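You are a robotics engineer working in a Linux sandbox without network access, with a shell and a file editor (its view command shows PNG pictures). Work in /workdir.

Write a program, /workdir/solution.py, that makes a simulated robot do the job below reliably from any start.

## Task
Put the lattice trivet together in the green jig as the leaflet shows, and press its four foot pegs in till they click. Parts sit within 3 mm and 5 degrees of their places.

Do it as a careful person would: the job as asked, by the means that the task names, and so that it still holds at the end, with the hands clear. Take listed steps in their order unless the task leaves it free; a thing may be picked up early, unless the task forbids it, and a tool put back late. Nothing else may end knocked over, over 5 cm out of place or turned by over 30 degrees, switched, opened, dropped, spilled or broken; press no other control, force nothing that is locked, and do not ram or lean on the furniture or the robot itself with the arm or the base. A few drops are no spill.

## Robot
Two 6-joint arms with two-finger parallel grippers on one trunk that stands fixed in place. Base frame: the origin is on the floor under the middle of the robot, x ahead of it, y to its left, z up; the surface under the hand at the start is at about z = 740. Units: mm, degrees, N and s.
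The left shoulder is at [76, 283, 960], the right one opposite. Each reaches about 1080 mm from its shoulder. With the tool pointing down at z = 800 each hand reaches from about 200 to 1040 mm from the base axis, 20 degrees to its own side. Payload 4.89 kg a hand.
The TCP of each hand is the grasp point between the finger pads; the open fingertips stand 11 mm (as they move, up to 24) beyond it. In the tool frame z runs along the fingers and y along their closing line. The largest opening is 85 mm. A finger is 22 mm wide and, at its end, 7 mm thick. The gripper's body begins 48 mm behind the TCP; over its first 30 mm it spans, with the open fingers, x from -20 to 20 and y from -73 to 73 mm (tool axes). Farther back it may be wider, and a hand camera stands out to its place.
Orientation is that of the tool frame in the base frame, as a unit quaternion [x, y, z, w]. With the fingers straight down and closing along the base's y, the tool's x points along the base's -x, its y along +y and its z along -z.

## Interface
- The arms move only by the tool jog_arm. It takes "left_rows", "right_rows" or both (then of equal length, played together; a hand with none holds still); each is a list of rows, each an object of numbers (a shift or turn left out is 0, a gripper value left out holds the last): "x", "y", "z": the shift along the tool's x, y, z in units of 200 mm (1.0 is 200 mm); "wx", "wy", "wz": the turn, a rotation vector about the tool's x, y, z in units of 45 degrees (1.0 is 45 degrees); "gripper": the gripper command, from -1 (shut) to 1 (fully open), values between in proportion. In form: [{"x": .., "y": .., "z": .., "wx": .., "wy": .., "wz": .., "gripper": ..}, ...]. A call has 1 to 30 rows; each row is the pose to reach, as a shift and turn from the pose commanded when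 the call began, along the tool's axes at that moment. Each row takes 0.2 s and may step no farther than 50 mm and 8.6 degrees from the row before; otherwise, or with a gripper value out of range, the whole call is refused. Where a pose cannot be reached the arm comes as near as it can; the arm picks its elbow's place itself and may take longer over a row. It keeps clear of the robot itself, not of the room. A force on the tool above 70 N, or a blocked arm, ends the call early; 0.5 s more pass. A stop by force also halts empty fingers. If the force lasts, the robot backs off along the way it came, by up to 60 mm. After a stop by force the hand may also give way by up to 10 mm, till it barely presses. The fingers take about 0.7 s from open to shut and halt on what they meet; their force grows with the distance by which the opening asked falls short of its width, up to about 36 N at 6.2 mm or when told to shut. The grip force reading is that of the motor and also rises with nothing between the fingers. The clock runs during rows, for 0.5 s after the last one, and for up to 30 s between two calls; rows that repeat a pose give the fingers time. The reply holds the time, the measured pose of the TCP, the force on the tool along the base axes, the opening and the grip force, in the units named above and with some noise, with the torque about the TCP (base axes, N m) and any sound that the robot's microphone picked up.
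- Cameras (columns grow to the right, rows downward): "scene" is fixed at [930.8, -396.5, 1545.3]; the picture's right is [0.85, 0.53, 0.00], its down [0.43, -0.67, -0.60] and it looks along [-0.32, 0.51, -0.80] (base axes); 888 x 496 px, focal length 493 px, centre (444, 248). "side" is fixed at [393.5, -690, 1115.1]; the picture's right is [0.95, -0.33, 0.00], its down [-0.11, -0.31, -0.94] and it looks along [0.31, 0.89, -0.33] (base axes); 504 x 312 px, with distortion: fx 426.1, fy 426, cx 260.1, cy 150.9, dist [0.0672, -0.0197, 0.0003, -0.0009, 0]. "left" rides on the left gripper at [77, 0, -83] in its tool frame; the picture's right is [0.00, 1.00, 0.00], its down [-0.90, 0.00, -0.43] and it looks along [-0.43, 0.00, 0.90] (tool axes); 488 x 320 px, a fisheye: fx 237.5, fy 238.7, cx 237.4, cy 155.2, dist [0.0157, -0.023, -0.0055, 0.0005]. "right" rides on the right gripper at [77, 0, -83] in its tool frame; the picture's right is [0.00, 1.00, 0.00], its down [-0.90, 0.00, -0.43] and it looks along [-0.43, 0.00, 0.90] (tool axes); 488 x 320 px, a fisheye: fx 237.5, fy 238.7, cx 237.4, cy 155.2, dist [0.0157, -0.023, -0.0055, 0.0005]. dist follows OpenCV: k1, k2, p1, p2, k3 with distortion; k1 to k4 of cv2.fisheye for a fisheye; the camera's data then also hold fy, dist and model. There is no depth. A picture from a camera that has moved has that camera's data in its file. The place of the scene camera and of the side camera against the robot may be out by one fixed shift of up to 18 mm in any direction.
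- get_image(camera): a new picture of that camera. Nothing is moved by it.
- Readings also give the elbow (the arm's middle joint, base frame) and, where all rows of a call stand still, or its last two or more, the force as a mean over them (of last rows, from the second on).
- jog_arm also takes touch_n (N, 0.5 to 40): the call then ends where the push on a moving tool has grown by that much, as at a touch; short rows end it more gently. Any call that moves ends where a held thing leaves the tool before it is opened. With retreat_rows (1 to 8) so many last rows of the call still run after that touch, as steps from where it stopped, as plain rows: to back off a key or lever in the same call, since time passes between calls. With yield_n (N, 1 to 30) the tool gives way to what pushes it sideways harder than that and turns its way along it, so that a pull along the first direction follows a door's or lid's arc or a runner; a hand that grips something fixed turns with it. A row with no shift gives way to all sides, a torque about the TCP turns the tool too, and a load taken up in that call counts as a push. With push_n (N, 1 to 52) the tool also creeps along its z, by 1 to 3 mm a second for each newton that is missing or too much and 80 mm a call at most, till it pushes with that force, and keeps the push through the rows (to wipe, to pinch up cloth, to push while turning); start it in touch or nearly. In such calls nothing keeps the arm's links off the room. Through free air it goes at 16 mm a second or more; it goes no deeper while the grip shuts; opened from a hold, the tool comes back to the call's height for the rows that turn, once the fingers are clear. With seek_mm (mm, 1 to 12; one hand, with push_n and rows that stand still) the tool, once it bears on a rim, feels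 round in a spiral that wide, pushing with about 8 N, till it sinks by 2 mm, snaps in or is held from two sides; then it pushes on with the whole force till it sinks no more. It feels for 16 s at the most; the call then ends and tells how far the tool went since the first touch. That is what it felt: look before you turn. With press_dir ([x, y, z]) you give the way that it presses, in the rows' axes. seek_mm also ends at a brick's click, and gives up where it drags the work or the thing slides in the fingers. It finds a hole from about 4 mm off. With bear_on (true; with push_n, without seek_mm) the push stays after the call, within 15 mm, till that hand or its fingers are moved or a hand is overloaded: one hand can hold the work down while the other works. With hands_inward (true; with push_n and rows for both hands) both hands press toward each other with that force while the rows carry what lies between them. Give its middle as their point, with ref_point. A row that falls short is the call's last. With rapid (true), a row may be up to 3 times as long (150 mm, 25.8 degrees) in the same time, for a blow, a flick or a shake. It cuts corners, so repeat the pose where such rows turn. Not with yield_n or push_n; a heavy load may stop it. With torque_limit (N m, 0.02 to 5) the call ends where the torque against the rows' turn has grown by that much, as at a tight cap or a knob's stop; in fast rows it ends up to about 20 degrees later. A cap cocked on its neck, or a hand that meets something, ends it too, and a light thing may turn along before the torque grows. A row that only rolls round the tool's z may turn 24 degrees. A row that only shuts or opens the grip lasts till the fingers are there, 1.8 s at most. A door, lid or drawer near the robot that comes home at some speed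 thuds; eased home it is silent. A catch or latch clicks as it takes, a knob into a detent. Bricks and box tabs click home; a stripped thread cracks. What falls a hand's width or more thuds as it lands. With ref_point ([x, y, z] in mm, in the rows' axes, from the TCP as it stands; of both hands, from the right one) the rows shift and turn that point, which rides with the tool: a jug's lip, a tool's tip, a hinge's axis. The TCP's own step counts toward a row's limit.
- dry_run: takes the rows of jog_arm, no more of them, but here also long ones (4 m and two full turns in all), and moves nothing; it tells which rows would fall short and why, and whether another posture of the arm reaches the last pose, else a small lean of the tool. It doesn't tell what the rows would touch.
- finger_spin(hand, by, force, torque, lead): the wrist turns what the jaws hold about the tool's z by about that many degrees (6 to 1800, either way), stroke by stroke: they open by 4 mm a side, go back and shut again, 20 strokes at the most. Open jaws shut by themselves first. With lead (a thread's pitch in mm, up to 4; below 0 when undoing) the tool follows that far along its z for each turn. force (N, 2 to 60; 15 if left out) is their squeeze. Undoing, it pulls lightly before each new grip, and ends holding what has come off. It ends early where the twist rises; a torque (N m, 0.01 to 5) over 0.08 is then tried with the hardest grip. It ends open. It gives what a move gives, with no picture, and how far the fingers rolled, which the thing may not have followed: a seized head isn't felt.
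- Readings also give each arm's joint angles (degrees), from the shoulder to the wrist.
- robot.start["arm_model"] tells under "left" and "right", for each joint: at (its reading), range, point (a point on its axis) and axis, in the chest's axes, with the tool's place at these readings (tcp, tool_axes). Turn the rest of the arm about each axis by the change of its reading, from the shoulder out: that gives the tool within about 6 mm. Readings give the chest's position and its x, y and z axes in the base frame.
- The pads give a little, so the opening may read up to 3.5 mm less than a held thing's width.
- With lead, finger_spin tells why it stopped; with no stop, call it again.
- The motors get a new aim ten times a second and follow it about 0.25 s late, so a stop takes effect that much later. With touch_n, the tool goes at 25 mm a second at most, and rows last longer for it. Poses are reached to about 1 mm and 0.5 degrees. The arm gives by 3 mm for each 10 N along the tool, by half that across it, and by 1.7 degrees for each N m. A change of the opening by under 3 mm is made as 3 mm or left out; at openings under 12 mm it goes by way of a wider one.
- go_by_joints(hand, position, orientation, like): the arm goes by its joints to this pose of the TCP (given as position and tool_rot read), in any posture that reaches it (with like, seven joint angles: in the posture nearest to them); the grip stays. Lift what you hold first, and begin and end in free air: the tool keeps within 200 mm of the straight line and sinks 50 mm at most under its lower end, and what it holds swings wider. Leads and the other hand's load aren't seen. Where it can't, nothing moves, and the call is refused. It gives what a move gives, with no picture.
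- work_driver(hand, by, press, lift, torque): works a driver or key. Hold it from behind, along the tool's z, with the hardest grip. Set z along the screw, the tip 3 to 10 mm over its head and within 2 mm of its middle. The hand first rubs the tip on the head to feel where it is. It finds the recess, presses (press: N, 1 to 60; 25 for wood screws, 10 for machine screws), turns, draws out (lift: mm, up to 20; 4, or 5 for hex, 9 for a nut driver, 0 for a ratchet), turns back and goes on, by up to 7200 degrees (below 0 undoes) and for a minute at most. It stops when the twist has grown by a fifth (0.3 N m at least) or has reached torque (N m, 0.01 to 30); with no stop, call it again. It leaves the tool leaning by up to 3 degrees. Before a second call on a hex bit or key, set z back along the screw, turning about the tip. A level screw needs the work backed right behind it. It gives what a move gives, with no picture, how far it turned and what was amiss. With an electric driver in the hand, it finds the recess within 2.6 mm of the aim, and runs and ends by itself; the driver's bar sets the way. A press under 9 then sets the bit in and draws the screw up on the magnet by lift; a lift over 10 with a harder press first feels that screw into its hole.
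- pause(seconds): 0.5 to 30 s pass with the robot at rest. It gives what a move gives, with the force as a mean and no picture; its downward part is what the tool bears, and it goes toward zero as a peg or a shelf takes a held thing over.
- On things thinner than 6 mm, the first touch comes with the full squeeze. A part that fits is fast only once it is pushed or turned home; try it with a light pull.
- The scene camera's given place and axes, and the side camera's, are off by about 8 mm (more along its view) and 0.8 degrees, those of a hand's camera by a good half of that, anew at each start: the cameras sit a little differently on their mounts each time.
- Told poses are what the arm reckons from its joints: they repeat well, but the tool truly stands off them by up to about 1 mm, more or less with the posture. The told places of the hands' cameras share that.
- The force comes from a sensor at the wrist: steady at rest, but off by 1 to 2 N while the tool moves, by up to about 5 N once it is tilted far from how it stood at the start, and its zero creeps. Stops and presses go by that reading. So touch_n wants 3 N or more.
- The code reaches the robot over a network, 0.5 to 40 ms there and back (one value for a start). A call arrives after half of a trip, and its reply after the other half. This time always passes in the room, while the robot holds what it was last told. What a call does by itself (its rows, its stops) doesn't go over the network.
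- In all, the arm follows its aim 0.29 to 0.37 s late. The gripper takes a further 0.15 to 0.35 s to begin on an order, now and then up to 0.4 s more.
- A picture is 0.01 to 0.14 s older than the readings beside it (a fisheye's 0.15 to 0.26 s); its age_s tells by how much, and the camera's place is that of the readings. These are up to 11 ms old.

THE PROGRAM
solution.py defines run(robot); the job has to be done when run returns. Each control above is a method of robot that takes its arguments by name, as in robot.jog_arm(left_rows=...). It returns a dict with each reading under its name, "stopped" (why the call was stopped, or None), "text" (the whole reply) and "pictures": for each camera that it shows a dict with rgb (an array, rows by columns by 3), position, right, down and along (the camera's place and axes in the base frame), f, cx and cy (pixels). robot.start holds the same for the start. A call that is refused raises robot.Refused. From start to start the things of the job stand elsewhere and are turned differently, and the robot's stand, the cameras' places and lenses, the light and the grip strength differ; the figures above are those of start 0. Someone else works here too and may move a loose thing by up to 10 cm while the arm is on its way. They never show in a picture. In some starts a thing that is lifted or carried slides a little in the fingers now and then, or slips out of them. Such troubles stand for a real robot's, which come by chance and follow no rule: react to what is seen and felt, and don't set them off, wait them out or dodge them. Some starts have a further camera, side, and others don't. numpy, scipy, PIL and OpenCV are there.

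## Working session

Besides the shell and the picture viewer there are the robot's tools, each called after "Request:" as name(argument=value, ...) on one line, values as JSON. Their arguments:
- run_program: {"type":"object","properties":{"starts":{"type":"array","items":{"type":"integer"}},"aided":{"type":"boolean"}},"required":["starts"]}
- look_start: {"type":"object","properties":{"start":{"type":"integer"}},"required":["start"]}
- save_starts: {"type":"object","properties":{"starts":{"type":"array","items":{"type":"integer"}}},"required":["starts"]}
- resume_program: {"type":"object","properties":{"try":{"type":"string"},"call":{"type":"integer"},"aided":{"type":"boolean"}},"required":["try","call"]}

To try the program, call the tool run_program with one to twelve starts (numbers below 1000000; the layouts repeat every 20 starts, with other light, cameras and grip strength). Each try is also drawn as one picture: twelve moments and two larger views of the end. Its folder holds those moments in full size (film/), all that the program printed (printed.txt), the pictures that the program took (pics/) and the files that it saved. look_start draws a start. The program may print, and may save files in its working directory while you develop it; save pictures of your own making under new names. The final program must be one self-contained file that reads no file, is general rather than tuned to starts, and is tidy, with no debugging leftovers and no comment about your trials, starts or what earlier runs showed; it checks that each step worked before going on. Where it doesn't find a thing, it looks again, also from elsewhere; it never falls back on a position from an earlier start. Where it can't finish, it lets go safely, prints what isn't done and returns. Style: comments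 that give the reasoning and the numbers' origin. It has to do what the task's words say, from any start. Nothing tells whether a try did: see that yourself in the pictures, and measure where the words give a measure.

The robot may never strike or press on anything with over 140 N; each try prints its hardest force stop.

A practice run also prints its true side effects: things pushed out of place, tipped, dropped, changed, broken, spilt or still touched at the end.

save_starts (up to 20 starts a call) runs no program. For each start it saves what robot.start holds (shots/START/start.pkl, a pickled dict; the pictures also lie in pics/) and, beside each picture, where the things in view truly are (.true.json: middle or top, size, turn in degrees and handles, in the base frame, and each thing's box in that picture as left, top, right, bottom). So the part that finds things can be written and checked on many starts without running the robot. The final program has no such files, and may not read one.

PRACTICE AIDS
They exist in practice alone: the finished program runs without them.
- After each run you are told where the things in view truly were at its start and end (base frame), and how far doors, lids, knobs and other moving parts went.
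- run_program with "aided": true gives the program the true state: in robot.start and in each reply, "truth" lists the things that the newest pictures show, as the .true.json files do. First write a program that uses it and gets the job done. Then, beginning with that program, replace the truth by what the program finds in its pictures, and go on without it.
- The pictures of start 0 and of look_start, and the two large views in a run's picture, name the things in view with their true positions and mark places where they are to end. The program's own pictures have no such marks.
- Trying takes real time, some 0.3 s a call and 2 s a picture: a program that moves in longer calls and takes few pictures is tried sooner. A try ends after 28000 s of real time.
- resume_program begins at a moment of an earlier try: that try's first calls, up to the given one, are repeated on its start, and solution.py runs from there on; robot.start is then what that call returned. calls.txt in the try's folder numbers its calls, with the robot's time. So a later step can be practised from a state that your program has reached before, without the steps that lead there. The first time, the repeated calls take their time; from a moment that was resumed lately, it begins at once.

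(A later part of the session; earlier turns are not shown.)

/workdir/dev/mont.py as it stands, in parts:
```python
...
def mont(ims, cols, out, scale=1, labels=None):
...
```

```bash
cd /workdir; cat runs/003_start0/printed.txt
```

```text
mv 6.3 [653.3  69.3 849.8] [0.23 0.23 0.  ] [-0.4, 0.9, 0.0] [-0.14, -0.07, 0.01] 85.3 0.1 None
pause 7.3 [653.2  69.4 849.8] [0.11 0.11 0.  ] [-0.6, 1.2, 0.0] [-0.18, -0.07, 0.01] 85.3 0.1 None
pause 8.4 [653.2  69.4 849.8] [0.11 0.11 0.  ] [-0.1, 1.0, -0.2] [-0.15, -0.01, 0.01] 85.3 0.0 None
pause 9.4 [653.2  69.4 849.8] [0.11 0.11 0.  ] [-0.4, 1.0, -0.2] [-0.16, -0.06, 0.0] 85.3 0.1 None
pause 10.4 [653.2  69.4 849.8] [0.11 0.11 0.  ] [-0.1, 1.3, 0.1] [-0.19, -0.01, 0.0] 85.3 0.1 None
pause 11.5 [653.2  69.4 849.8] [0.11 0.11 0.  ] [-0.2, 1.2, -0.1] [-0.18, -0.03, 0.0] 85.3 0.0 None
pause 12.5 [653.2  69.4 849.8] [0.11 0.11 0.  ] [-0.3, 1.2, -0.4] [-0.17, -0.04, 0.0] 85.3 0.0 None
zero 13.5 [653.2  69.4 849.8] [0.11 0.11 0.  ] [-0.2, 1.2, -0.3] [-0.17, -0.03, 0.01] 85.3 0.1 None
zero 14.4 [653.2  69.4 849.8] [0.11 0.11 0.  ] [-0.3, 1.1, -0.1] [-0.16, -0.04, 0.0] 85.3 0.1 None
zero 15.3 [653.2  69.4 849.8] [0.11 0.11 0.  ] [-0.3, 1.2, -0.2] [-0.18, -0.04, 0.01] 85.3 0.2 None
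x-.2 16.2 [653.2  69.4 849.8] [0.11 0.11 0.  ] [-0.2, 1.0, -0.3] [-0.15, -0.03, 0.0] 85.3 0.0 None
x-.2 17.2 [653.2  69.4 849.8] [0.11 0.11 0.  ] [-0.3, 1.0, -0.4] [-0.15, -0.04, 0.01] 85.3 0.1 None
x-.2 18.1 [653.2  69.4 849.8] [0.11 0.11 0.  ] [-0.2, 0.8, -0.3] [-0.12, -0.03, 0.0] 85.3 0.0 None
x-.2 19.1 [653.2  69.4 849.8] [0.11 0.11 0.  ] [-0.4, 1.1, -0.1] [-0.16, -0.05, 0.01] 85.3 0.0 None
x-.2 20.0 [652.2  69.8 849.9] [0.11 0.11 0.  ] [-0.1, 0.6, -0.3] [-0.1, -0.02, 0.01] 85.3 0.1 None
x-.2 20.9 [652.3  69.8 849.8] [0.11 0.11 0.  ] [0.0, 1.1, 0.0] [-0.16, 0.0, 0.0] 85.3 0.1 None
x+.2 21.8 [652.3  69.8 849.8] [0.11 0.11 0.  ] [0.0, 0.7, 0.0] [-0.11, -0.01, 0.0] 85.3 0.1 None
x+.2 22.8 [652.3  69.8 849.8] [0.11 0.11 0.  ] [0.0, 0.7, -0.2] [-0.1, -0.01, 0.01] 85.3 0.1 None
x+.2 23.7 [652.3  69.8 849.8] [0.11 0.11 0.  ] [0.0, 0.8, -0.3] [-0.12, 0.0, 0.0] 85.3 0.0 None
x+.2 24.6 [652.3  69.8 849.8] [0.11 0.11 0.  ] [-0.1, 0.6, 0.0] [-0.09, -0.01, 0.0] 85.3 0.1 None
x+.2 25.6 [653.1  69.7 850. ] [0.11 0.11 0.  ] [-0.3, 0.4, 0.1] [-0.07, -0.04, 0.0] 85.3 0.1 None
x+.2 26.5 [653.   69.6 850.2] [0.11 0.11 0.  ] [-0.5, 0.4, 0.2] [-0.07, -0.07, 0.0] 85.3 0.1 None
y+.2 27.4 [653.   69.6 850.1] [0.11 0.11 0.  ] [-0.5, 0.2, -0.1] [-0.04, -0.07, 0.01] 85.3 0.2 None
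y+.2 28.3 [653.   69.6 850.1] [0.11 0.11 0.  ] [-0.3, 0.4, 0.1] [-0.06, -0.04, 0.0] 85.3 0.0 None
y+.2 29.3 [653.   69.6 850.1] [0.11 0.11 0.  ] [-0.4, 0.2, 0.1] [-0.05, -0.06, 0.0] 85.3 0.0 None
y+.2 30.2 [653.3  70.4 849.9] [0.11 0.11 0.  ] [-0.3, -0.2, 0.4] [0.02, -0.05, 0.01] 85.3 0.0 None
wz.1 31.1 [653.3  70.5 849.8] [0.11 0.11 0.  ] [0.0, -0.2, 0.4] [0.01, 0.0, 0.0] 85.3 0.1 None
wz.1 32.1 [653.3  70.4 849.9] [0.11 0.11 0.  ] [-0.1, -0.3, 0.3] [0.03, -0.02, 0.0] 85.3 0.0 None
wz.1 33.0 [653.3  70.4 849.9] [0.11 0.11 0.  ] [-0.2, -0.3, 0.4] [0.03, -0.04, 0.01] 85.3 0.0 None
wz.1 33.9 [653.3  70.5 849.9] [ 0.11  0.11 -0.46] [-0.2, -0.1, 0.2] [0.0, -0.04, 0.0] 85.3 0.0 None
z 34.9 [653.3  70.3 844.6] [ 0.11  0.11 -0.46] [-0.3, 0.1, 0.7] [-0.03, -0.05, 0.02] 85.3 0.1 None
z 35.8 [653.4  70.5 839.9] [ 0.11  0.11 -0.46] [-0.4, -0.1, 0.5] [0.02, -0.05, 0.01] 85.3 0.0 None
z 36.7 [653.   70.4 835.1] [ 0.11  0.11 -0.46] [0.1, -0.3, 0.5] [0.03, 0.02, 0.01] 85.3 0.1 None
('g', 0.5) 38.0 [653.   70.4 835. ] [ 0.11  0.11 -0.46] [0.2, -0.5, 0.4] [0.07, 0.03, 0.01] 64.4 0.2 None
pause 39.1 [653.   70.4 835. ] [ 0.11  0.11 -0.46] [0.0, -0.4, 0.3] [0.05, 0.01, 0.02] 64.4 0.0 None
('g', 0) 40.5 [653.   70.4 835. ] [ 0.11  0.11 -0.46] [-0.1, -0.3, 0.6] [0.03, 0.0, 0.01] 42.3 0.0 None
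pause 41.5 [653.   70.4 835. ] [ 0.11  0.11 -0.46] [0.1, -0.3, 0.4] [0.04, 0.02, 0.01] 42.3 0.0 None
('g', -0.2) 42.7 [653.   70.4 835. ] [ 0.11  0.11 -0.46] [0.1, -0.3, 0.2] [0.04, 0.02, 0.01] 34.5 0.0 None
pause 43.7 [653.   70.4 835. ] [ 0.11  0.11 -0.46] [0.2, -0.2, 0.5] [0.02, 0.04, 0.01] 34.5 0.1 None
('g', -0.4) 45.1 [653.   70.4 835. ] [ 0.11  0.11 -0.46] [0.0, -0.4, 0.4] [0.05, 0.01, 0.01] 25.2 0.1 None
pause 46.1 [653.   70.4 835. ] [ 0.11  0.11 -0.46] [0.1, -0.3, 0.4] [0.04, 0.02, 0.01] 25.2 0.1 None
('g', -0.6) 47.5 [653.   70.4 835. ] [ 0.11  0.11 -0.46] [0.2, -0.5, 0.5] [0.07, 0.03, 0.02] 17.1 0.0 None
pause 48.6 [653.   70.4 835. ] [ 0.11  0.11 -0.46] [0.0, -0.4, 0.2] [0.05, 0.01, 0.01] 17.1 0.0 None
('g', -1) 49.9 [653.   70.4 835. ] [ 0.11  0.11 -0.46] [0.0, -0.3, 0.4] [0.04, 0.0, 0.01] 0.0 26.1 None
pause 51.0 [653.   70.4 835. ] [ 0.11  0.11 -0.46] [0.2, -0.3, 0.6] [0.04, 0.03, 0.01] 0.0 26.0 None
mv 52.8 [653.4  70.5 805.5] [-0.34 -0.11  0.11] [0.3, -0.5, 0.8] [0.07, 0.05, 0.01] 0.0 26.3 None
('touch', -1) 56.0 [653.   70.  795.7] [-0.23 -0.11  0.11] [-0.2, -0.7, 1.0] [0.06, -0.06, 0.0] 0.0 26.5 stopped in row 13 (left hand): the force on the tool changed by as much as was asked; the commanded pose now lies on the row's line, as far along as the tool got
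time: 56.0 | left_position: [653.0, 70.0, 795.7] | left_tool_rot: [-0.001, 1.0, -0.002, 0.001] | left_contact_force: [-0.2, -0.7, 1.0] | left_moment: [0.06, -0.06, 0.0] | left_finger_gap: 0.0 | left_gripper_force
pause 57.0 [653.   70.  795.7] [-0.23 -0.11  0.11] [-0.4, -0.4, 0.9] [0.04, -0.07, 0.0] 0.0 26.8 None
zero 58.0 [653.   70.  795.7] [-0.23 -0.11  0.11] [-0.2, -0.3, 1.0] [0.04, -0.03, 0.01] 0.0 26.8 None
mv 59.5 [653.1  70.2 804.7] [0.23 0.23 0.11] [0.0, 0.3, -0.5] [-0.04, -0.01, 0.0] 18.0 0.1 None
('touch', -0.58) 62.6 [653.3  70.  795.9] [0.23 0.23 0.11] [0.2, 0.1, 0.9] [-0.02, 0.02, 0.01] 18.0 0.2 stopped in row 13 (left hand): the force on the tool changed by as much as was asked; the commanded pose now lies on the row's line, as far along as the tool got
time: 62.6 | left_position: [653.3, 70.0, 795.9] | left_tool_rot: [-0.001, 1.0, 0.002, -0.002] | left_contact_force: [0.2, 0.1, 0.9] | left_moment: [-0.02, 0.02, 0.01] | left_finger_gap: 18.0 | left_gripper_force
pause 63.7 [653.3  70.  795.9] [0.23 0.23 0.11] [0.2, 0.0, 0.2] [0.0, 0.02, 0.0] 18.0 0.1 None
zero 64.6 [653.3  70.  795.9] [0.23 0.23 0.11] [0.2, -0.1, 0.1] [0.02, 0.03, 0.0] 18.0 0.1 None
mv 66.1 [652.4  69.6 804.9] [-0.34 -0.11 -0.46] [0.4, -0.2, -0.2] [0.02, 0.06, -0.01] 26.1 0.0 None
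('touch', -0.4) 69.5 [652.8  70.2 793.9] [-0.11 -0.34 -0.11] [-0.4, -0.1, 1.4] [0.03, -0.08, 0.0] 26.1 0.4 stopped in row 14 (left hand): the force on the tool changed by as much as was asked; the commanded pose now lies on the row's line, as far along as the tool got
time: 69.5 | left_position: [652.8, 70.2, 793.9] | left_tool_rot: [0.001, 1.0, -0.001, 0.003] | left_contact_force: [-0.4, -0.1, 1.4] | left_moment: [0.03, -0.08, 0.0] | left_finger_gap: 26.1 | left_gripper_force
pause 70.5 [652.8  70.2 793.9] [-0.11 -0.34 -0.11] [-0.6, 0.1, 1.2] [0.01, -0.08, 0.0] 26.1 0.3 None
zero 71.4 [652.8  70.2 793.9] [-0.11 -0.34 -0.11] [-0.7, -0.1, 1.3] [0.03, -0.09, 0.01] 26.1 0.5 None
up 72.8 [653.6  69.5 830. ] [ 0.34  0.   -0.11] [0.0, -0.4, -0.6] [0.06, -0.01, -0.01] 42.9 0.0 None
mv 75.9 [644.5 314.6 829. ] [ -0.51  -0.13 -87.89] [0.1, -0.5, 0.2] [0.07, 0.0, 0.0] 42.9 0.0 None
mv 77.2 [646.3 315.5 788.4] [  0.25   0.25 -87.89] [0.0, -0.7, 0.6] [0.1, -0.01, 0.01] 42.9 0.0 None
shut 79.5 [646.3 315.5 788.3] [  0.25   0.25 -87.73] [0.2, -0.6, 0.7] [0.11, 0.02, 0.02] 18.0 36.1 None
time: 79.5
left_position: [646.3, 315.5, 788.3]
left_tool_rot: [0.693, 0.721, 0.002, -0.002]
left_co
mv 80.9 [645.1 315.  830. ] [  0.13  -0.13 -88.22] [0.1, 0.1, -1.1] [-0.03, 0.0, -0.01] 18.0 35.8 None
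mv 83.7 [584.8  69.8 830.2] [  0.13  -0.13 -89.84] [0.3, 0.4, 0.0] [-0.05, 0.05, 0.0] 18.0 36.1 None
mv 85.2 [583.9  69.9 805. ] [ -0.    -0.   -90.32] [-0.4, 0.0, 0.2] [0.0, -0.05, 0.0] 18.0 35.8 None
mv 86.8 [583.9  69.9 804.9] [  0.     0.   -89.84] [-0.3, 0.1, 0.1] [-0.02, -0.04, 0.0] 18.0 36.3 None
touch 89.2 [584.2  69.9 800.1] [  0.     0.   -89.68] [0.1, -0.1, 0.9] [0.03, 0.0, 0.02] 18.0 35.6 stopped in row 9 (left hand): the force on the tool changed by as much as was asked; the commanded pose now lies on the row's line, as far along as the tool got
pause 90.3 [584.2  69.9 800.1] [  0.     0.   -89.84] [0.4, 0.1, 0.9] [0.02, 0.03, 0.02] 18.0 35.7 None
[{'name': 'drilled walnut slat', 'centre': [585.0, 69.0, 781.0], 'size': [180.0, 18.0, 20.0], 'yaw': -90.0, 'tilt': 1, 'foot_top_z': [770.0, 792.0]}, {'name': 'drilled walnut slat', 'centre': [702.0, 315.0, 769.0], 'size': [180.0, 18.0, 20.0], 'yaw': -92.0, 'tilt': 0, 'foot_top_z': [759.0, 779.0]}, {'name': 'trivet jig', 'centre': [653.0, 70.0, 766.0], 'size': [198.0, 198.0, 13.0], 'yaw': -90.0, 'tilt': 0, 'foot_top_z': [759.0, 772.0]}]
open 91.8 [584.2  69.9 800.1] [  0.     0.   -89.84] [0.2, -0.3, 0.8] [0.05, 0.02, 0.0] 29.9 0.1 None
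up 93.2 [584.5  69.8 839.9] [  0.     0.   -89.84] [-0.1, -0.1, -0.4] [0.01, -0.02, -0.01] 29.9 0.0 None
mv 96.5 [807.9 145.3 838.8] [ 0.11  0.34 -0.11] [0.5, -0.5, -0.1] [0.06, 0.07, 0.01] 33.9 0.1 None
mv 97.9 [808.1 145.4 800.2] [-0.34  0.   -0.11] [-0.2, 0.0, 0.6] [0.0, -0.02, 0.01] 33.9 0.0 None
shut 99.3 [808.2 145.4 800.3] [-0.34  0.   -0.11] [0.1, 0.0, 1.0] [0.0, 0.01, 0.01] 15.9 36.2 None
mv 100.7 [807.4 144.8 840. ] [ 0.46 -0.23  0.46] [0.0, 0.0, -0.8] [0.01, -0.01, -0.01] 15.9 35.9 None
mv 102.8 [652.9  70.3 840.4] [-0.11  0.23 -0.23] [0.4, 0.4, -0.4] [-0.06, 0.06, -0.01] 15.9 35.8 None
mv 104.6 [584.1 138.8 825. ] [-0.11  0.23 -0.23] [0.2, 0.2, 0.3] [-0.03, 0.02, 0.0] 15.9 35.5 None
```

```bash
cd /workdir/dev; python3 -c "
import pickle; from mont import *
S=pickle.load(open('../runs/003_start0/shots.pkl','rb'))
print(len(S),[s['cam'] for s in S])
I=[1,3,5,6,7,8,11,12,13,14,15,16,17,18,19,22,23]
mont([S[i]['pic']['rgb'] for i in I[:9]],3,'/tmp/a.png',1.3,I[:9])
mont([S[i]['pic']['rgb'] for i in I[9:]],3,'/tmp/b.png',1.3,I[9:])
"
```

```text
24 ['left', 'left', 'left', 'left', 'left', 'left', 'left', 'left', 'left', 'left', 'left', 'left', 'left', 'left', 'left', 'left', 'left', 'left', 'left', 'left', 'side', 'scene', 'right', 'right']
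```

View /tmp/a.png

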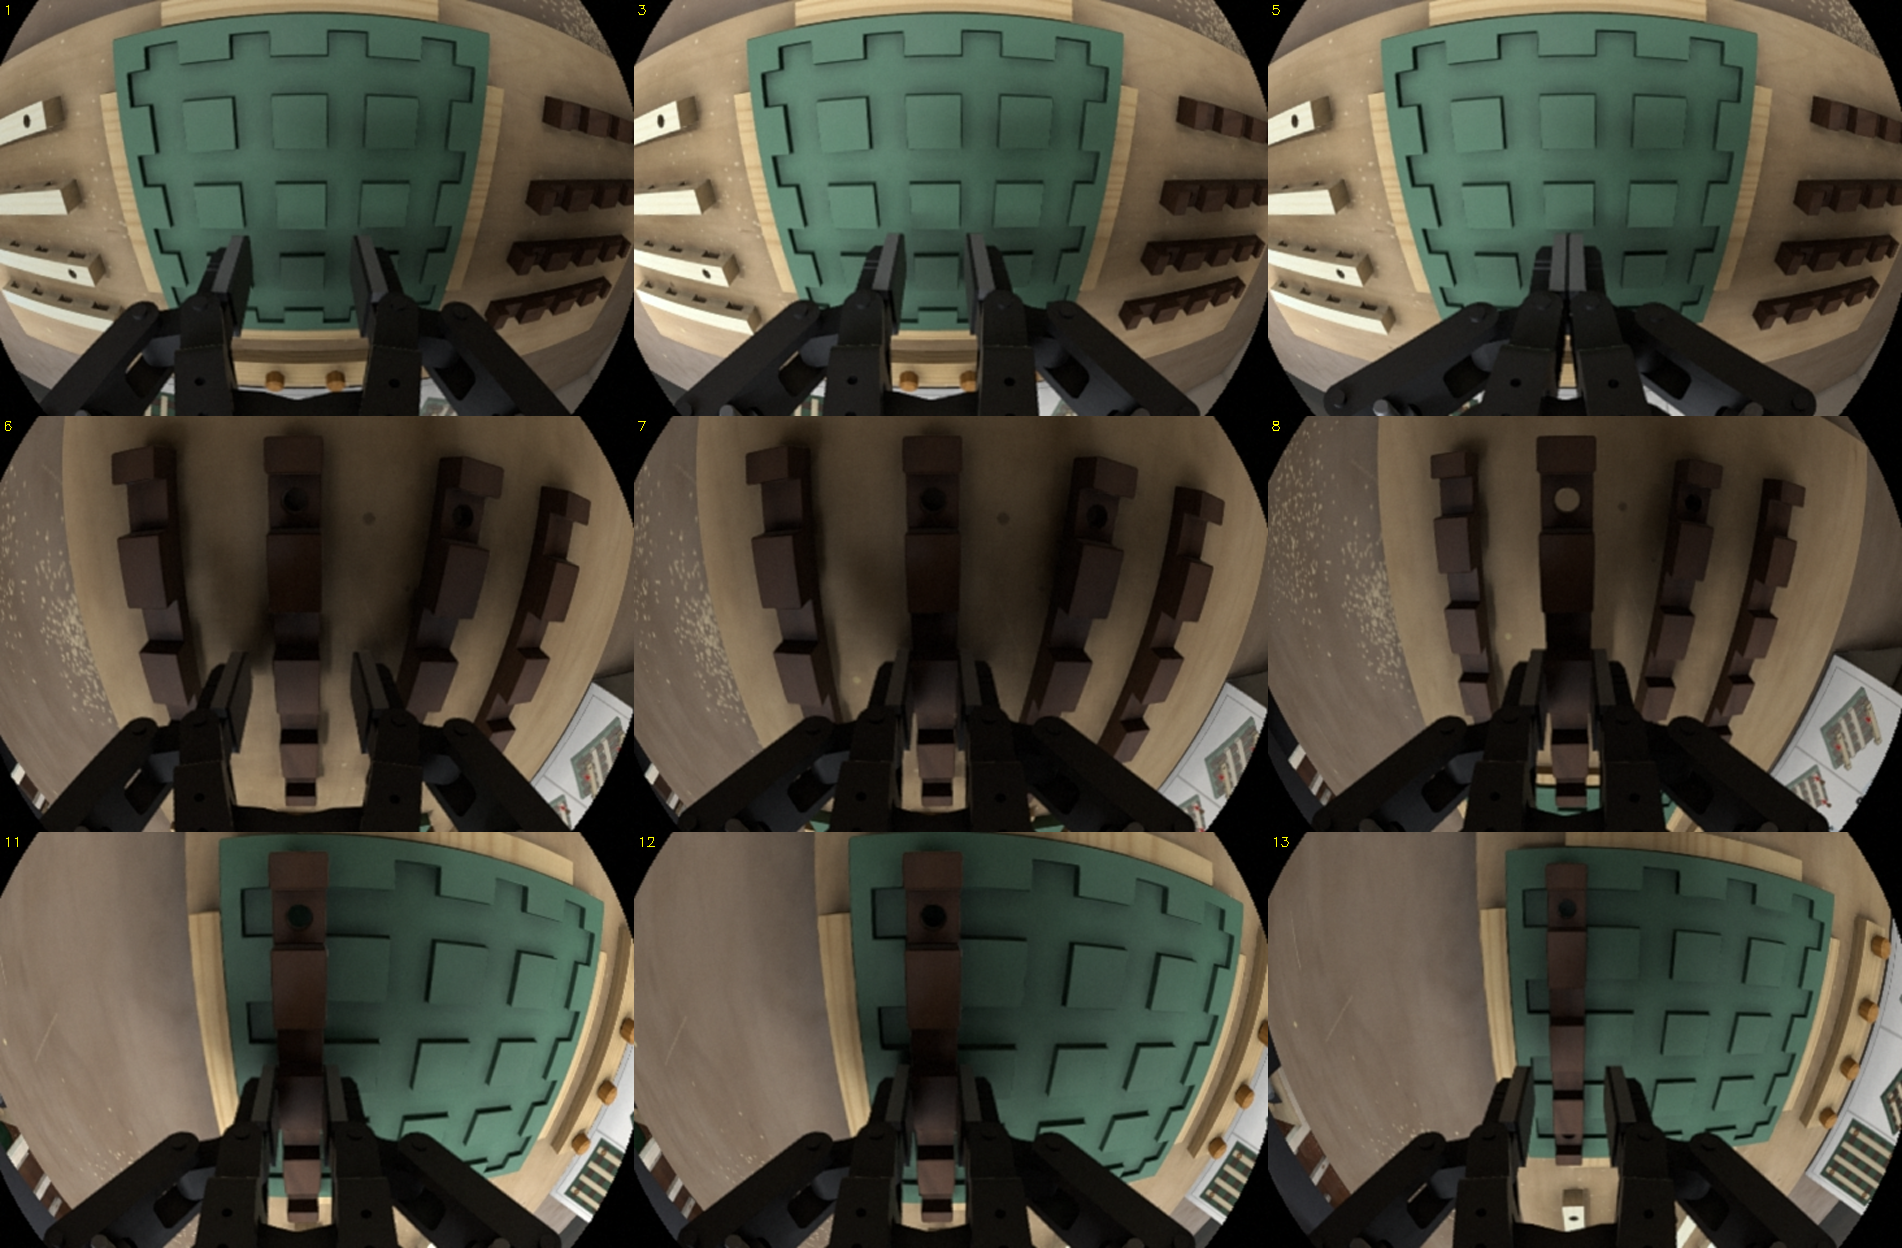

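View /tmp/b.png

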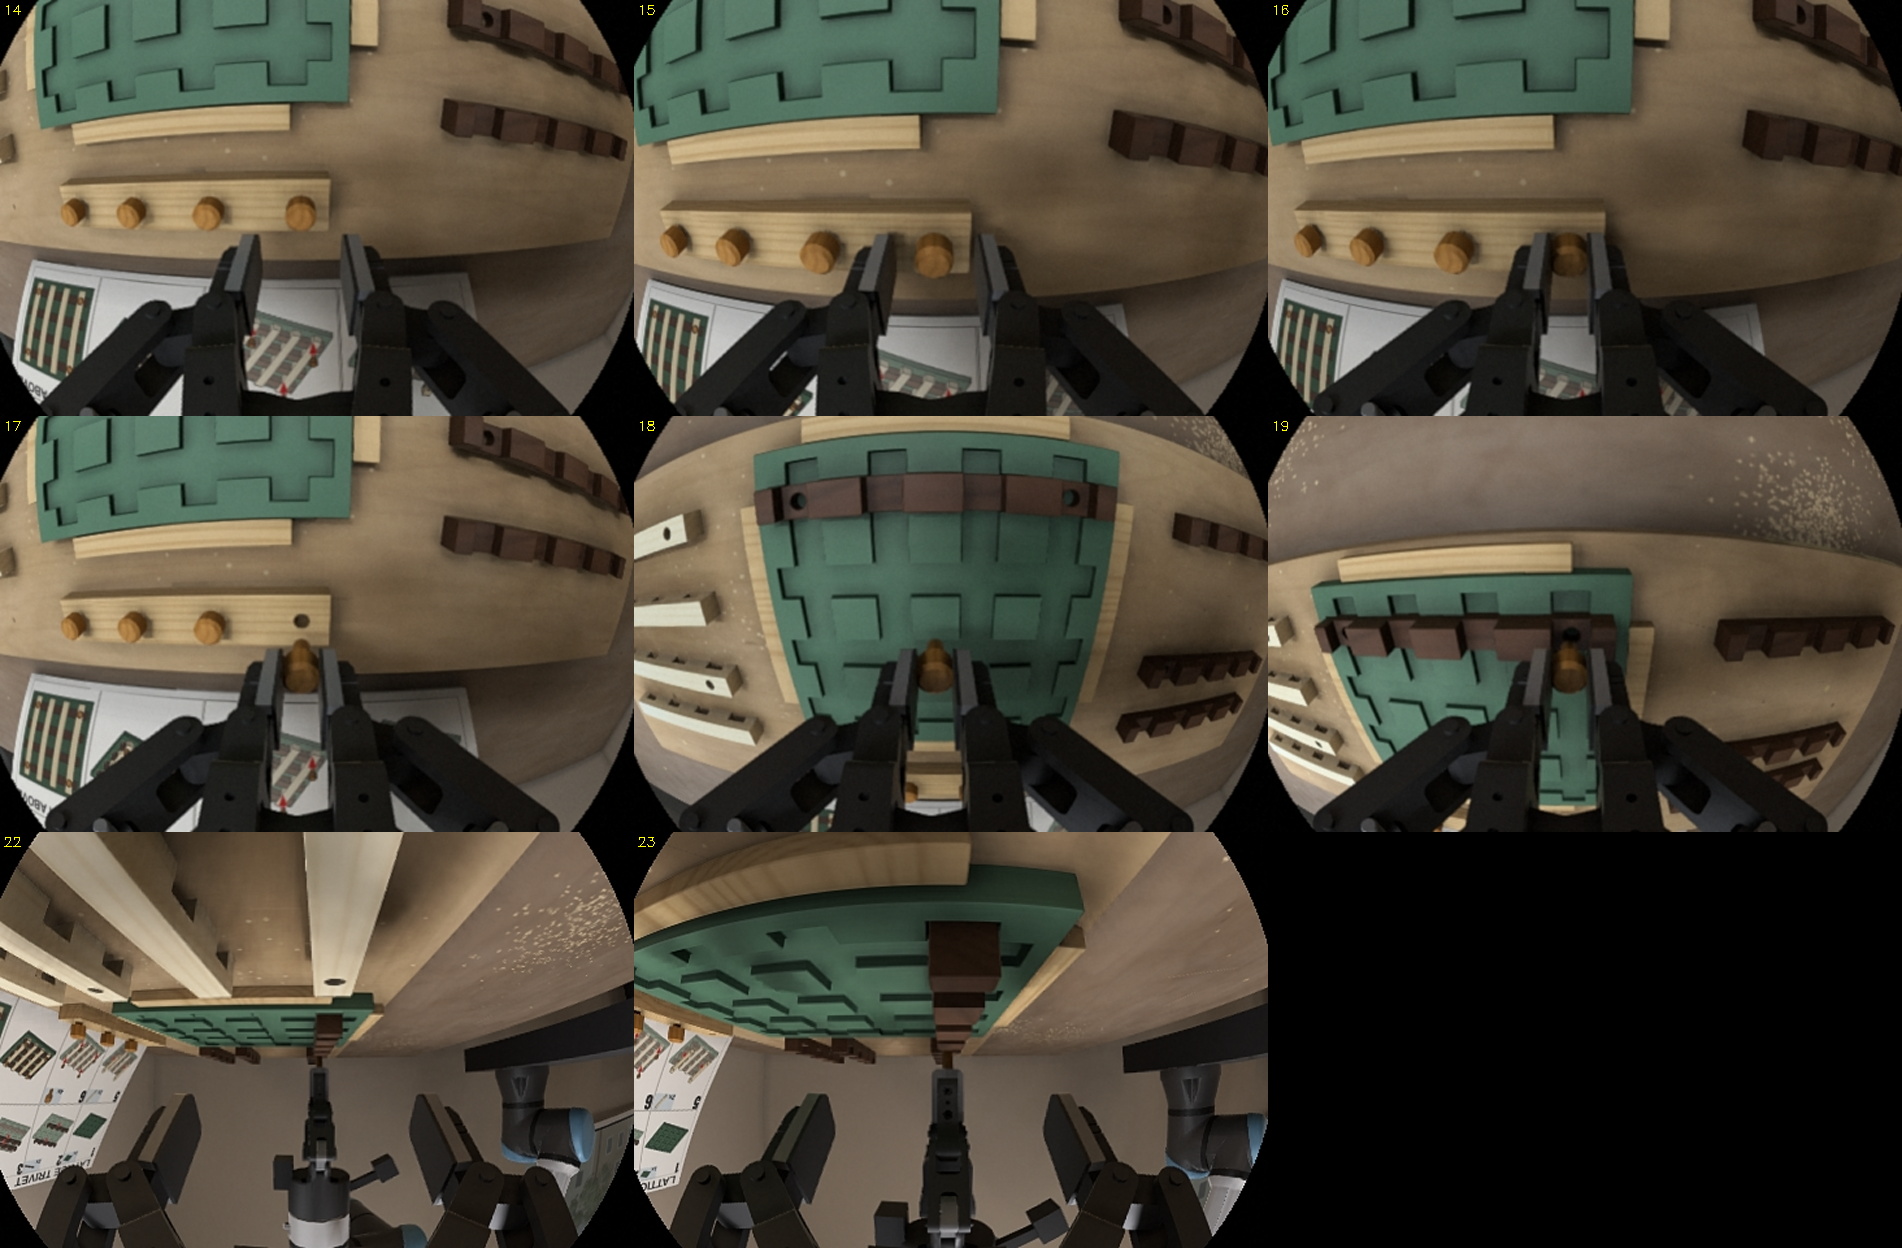

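```bash
cd /workdir/dev
cat > vis.py <<'EOF'
import cv2
import numpy as np
from scipy.optimize import least_squares
from scipy.spatial.transform import Rotation

UP = np.array([0.0, 0.0, 1.0])

def turn(vector):
    return Rotation.from_rotvec(np.asarray(vector, float), degrees=True).as_matrix()

def turn_of(matrix):
    return Rotation.from_matrix(matrix).as_rotvec(degrees=True)

class Pose:
    def __init__(self, p=(0, 0, 0), R=np.eye(3)):
        self.p, self.R = np.array(p, float), np.array(R, float)
    def __matmul__(self, other):
        return Pose(self.p + self.R @ other.p, self.R @ other.R)
    def __call__(self, points):
        return np.asarray(points, float) @ self.R.T + self.p
    def inv(self):
        return Pose(-self.R.T @ self.p, self.R.T)
    def moved(self, shift=(0, 0, 0), by=(0, 0, 0)):
        return Pose(self.p + shift, turn(by) @ self.R)
    def nudged(self, x):
        return self @ Pose(x[:3], turn(x[3:]))
    def vec(self):
        return np.r_[self.p, turn_of(self.R)]

COLOURS = {'board': ((165, 138, 102), .6), 'pine': ((205, 178, 128), .55), 'jig': ((80, 122, 96), .3),
           'walnut': ((72, 48, 42), .5), 'maple': ((240, 232, 205), .58), 'peg': ((180, 118, 56), .68), 'hand': ((25, 25, 25), 1)}

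def box(stuff, x, y, z, round_=False):
    return dict(stuff=stuff, lo=np.array([min(x), min(y), min(z)], float), hi=np.array([max(x), max(y), max(z)], float), round=round_)

def jig_solids(P=46, G=19, L=181, D=5, S=198):
    lines = (np.arange(4) - 1.5) * P
    cuts = np.r_[-L / 2, np.ravel([lines - G / 2, lines + G / 2], 'F'), L / 2].reshape(-1, 2)
    h = S / 2
    out = [box('jig', (-h, h), (-h, h), (-13, -D))]
    out += [box('jig', a, b, (-D, 0)) for a in cuts for b in cuts]
    for s in (-1, 1):
        out += [box('jig', (-h, h), (s * L / 2, s * h), (-D, 0)), box('jig', (s * L / 2, s * h), (-h, h), (-D, 0))]
    return out

def slat_solids(wood, drilled, P=46, N=19, L=180, W=18, H=20, ND=10, hole=4.5):
    lines = (np.arange(4) - 1.5) * P
    cuts = np.r_[-L / 2, np.ravel([lines - N / 2, lines + N / 2], 'F'), L / 2].reshape(-1, 2)
    s = 1 if wood == 'walnut' else -1
    spine = box(wood, (-L / 2, L / 2), (-W / 2, W / 2), (-s * H / 2, s * (H / 2 - ND)))
    spine['holes'] = [(lines[0], hole), (lines[3], hole)] if drilled else []
    return [spine] + [box(wood, a, (-W / 2, W / 2), (s * (H / 2 - ND), s * H / 2)) for a in cuts]

def peg_solids(R=8, HH=13, r=4, L=29, bev=1.0):
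    return [box('peg', (-R + bev, R - bev), (-R + bev, R - bev), (-bev, 0), True), box('peg', (-R, R), (-R, R), (-HH, -bev), True), box('peg', (-r, r), (-r, r), (-L, -HH), True)]

def hand_solids(gap):
    tip = np.interp(gap, [20, 45, 65, 85], [24, 22.5, 18, 11])
    out = [box('hand', (-30, 30), (-45, 45), (-90, -48))]
    for s in (-1, 1):
        g = gap / 2
        out += [box('hand', (-11, 11), (s * g, s * (g + 7.5)), (tip - 38, tip)),
                box('hand', (-9, 9), (s * (g + 5), s * (g + 16)), (tip - 40, tip - 8)),
                box('hand', (-14, 14), (s * (g + 1), s * (g + 30)), (tip - 55, tip - 33)),
                box('hand', (-20, 20), (s * g * .6, s * (g + 20)), (-70, tip - 50)),
                box('hand', (-14, 14), (s * (g + 15), s * (g * .4 + 58)), (-70, tip - 45))]
    return out

class Part:
    def __init__(self, solids, pose):
        self.solids, self.pose = solids, pose

class View:
    rays_cache = {}
    def __init__(self, pic):
        self.rgb = np.asarray(pic['rgb'], np.float32)
        u, _, vt = np.linalg.svd(np.array([pic['right'], pic['down'], pic['along']], float).T)
        self.told = self.pose = Pose(pic['position'], u @ vt)
        self.f, self.c = np.array([pic['f'], pic.get('fy', pic['f'])]), np.array([pic['cx'], pic['cy']])
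        k = np.r_[pic.get('dist', []), np.zeros(5)]
        self.angles = a = np.radians(np.linspace(0, 75, 1500))
        if pic.get('model') == 'fisheye':
            self.radii = a * np.polyval(np.r_[k[3::-1], 1], a * a)
        else:
            self.radii = np.tan(a) * np.polyval([k[4], k[1], k[0], 1], np.tan(a) ** 2)
        self.radii = np.maximum.accumulate(self.radii)
        self.key = (self.rgb.shape, tuple(self.f), tuple(self.c), tuple(k))
        self.hand = None
    def project(self, points):
        q = (np.asarray(points, float) - self.pose.p) @ self.pose.R
        r = np.maximum(np.hypot(q[..., 0], q[..., 1]), 1e-9)
        radius = np.interp(np.arctan2(r, q[..., 2]), self.angles, self.radii, right=10)
        return q[..., :2] * (radius / r)[..., None] * self.f + self.c
    def rays(self, uv):
        m = (np.asarray(uv, float) - self.c) / self.f
        r = np.maximum(np.linalg.norm(m, axis=-1), 1e-9)
        a = np.interp(r, self.radii, self.angles)
        return np.concatenate([m * (np.sin(a) / r)[..., None], np.cos(a)[..., None]], -1)
    def fine_rays(self):
        if self.key not in self.rays_cache:
            h, w = self.rgb.shape[:2]
            uv = np.stack(np.meshgrid(np.arange(2 * w), np.arange(2 * h)), -1) / 2 - 0.25
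            uv += np.random.default_rng(0).uniform(-0.25, 0.25, uv.shape)
            self.rays_cache[self.key] = self.rays(uv).astype(np.float32)
        return self.rays_cache[self.key]

GRID = np.stack(np.meshgrid(*[np.linspace(0, 1, 5)] * 3), -1).reshape(-1, 3)

def hit(solid, o, d):
    """d: 3 planes."""
    with np.errstate(divide='ignore', invalid='ignore'):
        a = [(np.float32(solid['lo'][i] - o[i]) / d[i], np.float32(solid['hi'][i] - o[i]) / d[i]) for i in range(3)]
        near, far = [np.minimum(*t) for t in a], [np.maximum(*t) for t in a]
        if solid['round']:
            aa, b = d[0] ** 2 + d[1] ** 2, o[0] * d[0] + o[1] * d[1]
            root = np.sqrt(b * b - aa * (o[0] ** 2 + o[1] ** 2 - solid['hi'][0] ** 2))
            near[0] = near[1] = (-b - root) / aa
            far[0] = far[1] = (-b + root) / aa
        t = np.maximum(np.maximum(near[0], near[1]), near[2])
        ok = (t < np.minimum(np.minimum(far[0], far[1]), far[2])) & (t > 0)
    return t, ok, np.where(t == near[2], 2, np.where(t == near[1], 1, 0))

def render(view, parts):
    rays = view.fine_rays()
    h, w = rays.shape[:2]
    depth, owner = np.full((h, w), 2000, np.float32), np.full((h, w), 63, np.int32)
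    colour = np.empty((h, w, 3), np.float32); colour[:] = COLOURS['board'][0]
    for k, part in enumerate(parts):
        eye = part.pose.inv() @ view.pose
        o = eye.p.astype(np.float32)
        for solid in part.solids:
            uv = view.project(part.pose(solid['lo'] + GRID * (solid['hi'] - solid['lo']))) * 2
            u0, v0 = np.clip(uv.min(0) - 8, 0, (w, h)).astype(int)
            u1, v1 = np.clip(uv.max(0) + 8, 0, (w, h)).astype(int)
            if u0 >= u1 or v0 >= v1:
                continue
            area = np.s_[v0:v1, u0:u1]
            d = cv2.split(cv2.transform(rays[area], eye.R))
            t, ok, axis = hit(solid, o, d)
            ok &= t < depth[area]
            t, axis = t[ok], axis[ok]
            tint, side = COLOURS[solid['stuff']]
            shade = (side + (1 - side) * np.abs(part.pose.R[2]))[axis]
            for x, r in solid.get('holes', ()):
                shade[(axis == 2) & (np.hypot(o[0] + t * d[0][ok] - x, o[1] + t * d[1][ok]) < r)] = side * 0.6
            depth[area][ok], owner[area][ok], colour[area][ok] = t, (62 if solid['stuff'] == 'hand' else k), shade[:, None] * tint
    return cv2.resize(colour, None, fx=.5, fy=.5, interpolation=cv2.INTER_AREA), depth, owner

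def sample(image, uv):
    uv = uv.astype(np.float32)
    return cv2.remap(image, uv[..., 0], uv[..., 1], cv2.INTER_LINEAR, borderMode=cv2.BORDER_REPLICATE)

def match_edges(view, parts, wanted, reach, blur=0.9):
    parts = parts + ([view.hand] if view.hand else [])
    drawn, depth, owner = render(view, parts)
    drawn = cv2.GaussianBlur(drawn, None, blur)
    view.drawn = drawn
    key = cv2.erode((np.round(depth * 20) * 64 + owner).astype(np.float32), np.ones((5, 5)))[::2, ::2].astype(np.int64)
    near, who = key // 64 / 20, key % 64
    hidden = cv2.dilate((owner[::2, ::2] == 62).astype(np.uint8), np.ones((9, 9))) > 0
    gx, gy = cv2.Sobel(drawn, -1, 1, 0) / 8, cv2.Sobel(drawn, -1, 0, 1) / 8
    xx, yy, xy = [cv2.blur(g.sum(2), (5, 5)) for g in (gx * gx, gy * gy, gx * gy)]
    power = np.sqrt((gx * gx + gy * gy).sum(2))
    straight = np.hypot(xx - yy, 2 * xy) > 0.75 * (xx + yy)
    ok = (power > 6) & straight & ~hidden & np.isin(who, wanted)
    ok[:5] = ok[-5:] = ok[:, :5] = ok[:, -5:] = False
    v, u = np.nonzero(ok)
    angle = np.arctan2(2 * xy[v, u], xx[v, u] - yy[v, u]) / 2
    uv, n = np.c_[u, v].astype(float), np.c_[np.cos(angle), np.sin(angle)]
    if not len(uv):
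        return None
    crest = sample(power, uv[:, None] + n[:, None] * np.array([-1, 0, 1])[:, None]).argmax(1) == 1
    rays = view.rays(uv)
    crest &= rays[:, 2] > np.cos(np.radians(55))
    uv, n, v, u, rays = uv[crest], n[crest], v[crest], u[crest], rays[crest]
    if not len(uv):
        return None
    half, steps = 6, int(2 * reach)
    def slopes(image, count):
        line = uv[:, None] + n[:, None] * (np.arange(-count - 1, count + 2) / 2)[:, None]
        along = n[:, None, ::-1] * (1, -1)
        profile = sum(sample(image, line + s * along) for s in (-1, 0, 1)) / 3
        return profile[:, 2:] - profile[:, :-2]
    window = np.hanning(2 * half + 3)[1:-1, None].astype(np.float32)
    model = slopes(drawn, half)
    seen = np.lib.stride_tricks.sliding_window_view(slopes(view.rgb, half + steps), 2 * half + 1, axis=1)
    dot = np.einsum('nscw,nwc->ns', seen, model * window)
    size = np.sqrt((model * model * window).sum((1, 2)))[:, None]
    energy = np.einsum('nscw,w->ns', seen * seen, window[:, 0])
    score = dot / size / np.sqrt(energy + (0.15 * size) ** 2)
    rank = score * np.minimum(dot / size ** 2, 1).clip(1e-3) ** 0.25
    best = rank[:, 1:-1].argmax(1) + 1
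    i = np.arange(len(best))
    a, b, c = rank[i, best - 1], rank[i, best], rank[i, best + 1]
    shift = (best - steps + np.clip((a - c) / np.minimum(2 * (a - 2 * b + c), -1e-9), -1, 1)) / 2
    good = (score[i, best] > 0.6) & (b >= a) & (b >= c)
    points = view.pose(rays * near[v, u, None])
    return dict(who=who[v, u], uv=uv, n=n, shift=shift, good=good, points=points, gain=(dot / size ** 2)[i, best], score=score[i, best])

def fit(view, parts, free, reaches=(8, 3, 2), blur=0.9):
    """free: {part: sigmas of its six freedoms in its own axes}"""
    start = {part: part.pose for part in free}
    index = [parts.index(part) for part in free]
    for reach in reaches:
        m = match_edges(view, parts, index, reach, blur)
        if m is None:
            return None
        for k, part in zip(index, free):
            mine = m['who'] == k
            use = mine & m['good']
            part.seen, part.support, part.rms = mine.sum(), 0, 9
            if use.sum() < 10:
                continue
            local, n = part.pose.inv()(m['points'][use]), m['n'][use]
            goal = m['uv'][use] + n * m['shift'][use, None]
            sigma = np.maximum(free[part], 1e-3)
            def misses(x):
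                return ((view.project(start[part].nudged(x)(local)) - goal) * n).sum(1)
            x = (start[part].inv() @ part.pose).vec()
            for scale in (reach / 2, reach / 4, reach / 6, reach / 6):
                r = misses(x)
                J = np.array([(misses(x + e) - r) / 0.01 for e in np.eye(6) * 0.01]).T
                w = 1 / (1 + (r / scale) ** 2) / 1.5 ** 2
                H = J.T @ (J * w[:, None]) + np.diag(sigma ** -2.0)
                x = x - np.linalg.solve(H, J.T @ (w * r) + x / sigma ** 2)
            r = misses(x)
            part.pose = start[part].nudged(x)
            part.support = (np.abs(r) < 0.8).sum() / mine.sum()
            part.rms = np.sqrt(np.mean(np.minimum(r * r, 0.5)))
            part.cov = np.linalg.inv(H)
    return m

def overlay(view, m, s=3):
    im = cv2.resize(np.clip(view.rgb * 1.3, 0, 255).astype(np.uint8), None, fx=s, fy=s, interpolation=cv2.INTER_CUBIC)
    if m is None: return im
    for uv, n, sh, g in zip(m['uv'], m['n'], m['shift'], m['good']):
        a = tuple(np.round((uv + .5) * s - .5).astype(int)); b = tuple(np.round((uv + n * sh * 3 + .5) * s - .5).astype(int))
        cv2.line(im, a, b if g else a, (255, 255, 0) if g else (255, 0, 0), 1)
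    return im
EOF
cat > t1.py <<'EOF'
import pickle,time; from mont import *; from vis import *
np.set_printoptions(precision=2,suppress=True,linewidth=200)
S=pickle.load(open('../runs/002_start0/shots.pkl','rb'))
ims=[]
for i in (0,1,2,3,4,11,13):
    v=View(S[i]['pic']); tool=Pose(S[i]['p'],S[i]['R']); v.hand=Part(hand_solids(85),tool)
    jig=Part(jig_solids(),Pose((653,70,772)))
    t=time.time(); m=fit(v,[jig],{jig:[20,20,20,5,5,5]},(12,5,2,2))
    print(i,jig.pose.vec(),jig.seen,jig.support,jig.rms,np.sqrt(np.diag(jig.cov)),time.time()-t)
    if i in(1,13): ims+=[overlay(v,m,2),cv2.resize(v.drawn.astype(np.uint8),None,fx=2,fy=2)]
mont(ims,2,'/tmp/a.png')
EOF
python3 t1.py
```

```text
0 [649.53  65.66 768.62  -0.46   0.11  -0.06] 2194 0.9216043755697356 0.2864664672768251 [0.08 0.08 0.12 0.13 0.1  0.05] 0.739208459854126
1 [649.78  66.48 768.72  -0.39   0.15  -0.01] 2772 0.9206349206349206 0.29289636135007036 [0.05 0.06 0.07 0.08 0.06 0.04] 0.625798225402832
2 [649.68  66.6  768.49  -0.39   0.09  -0.01] 2608 0.995782208588957 0.2275182466474724 [0.05 0.05 0.05 0.06 0.05 0.03] 0.6312994956970215
3 [655.07  68.59 768.74   0.01  -0.39  -0.05] 2728 0.9171554252199413 0.31650288602117904 [0.06 0.05 0.07 0.06 0.08 0.04] 0.6030106544494629
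4 [647.79  72.15 768.72   0.1    0.55  -0.  ] 2727 0.894022735606894 0.32016694875313717 [0.06 0.05 0.07 0.06 0.08 0.04] 0.5875554084777832
11 [649.62  66.28 768.76  -0.28   0.     0.02] 1496 0.9725935828877005 0.20900247664822294 [0.06 0.11 0.23 0.1  0.22 0.05] 0.43706274032592773
13 [652.2   67.37 769.7   -0.23   0.68  -0.21] 1741 0.668581275129236 0.45622056707391556 [0.11 0.11 0.17 0.04 0.12 0.08] 0.5031604766845703
```

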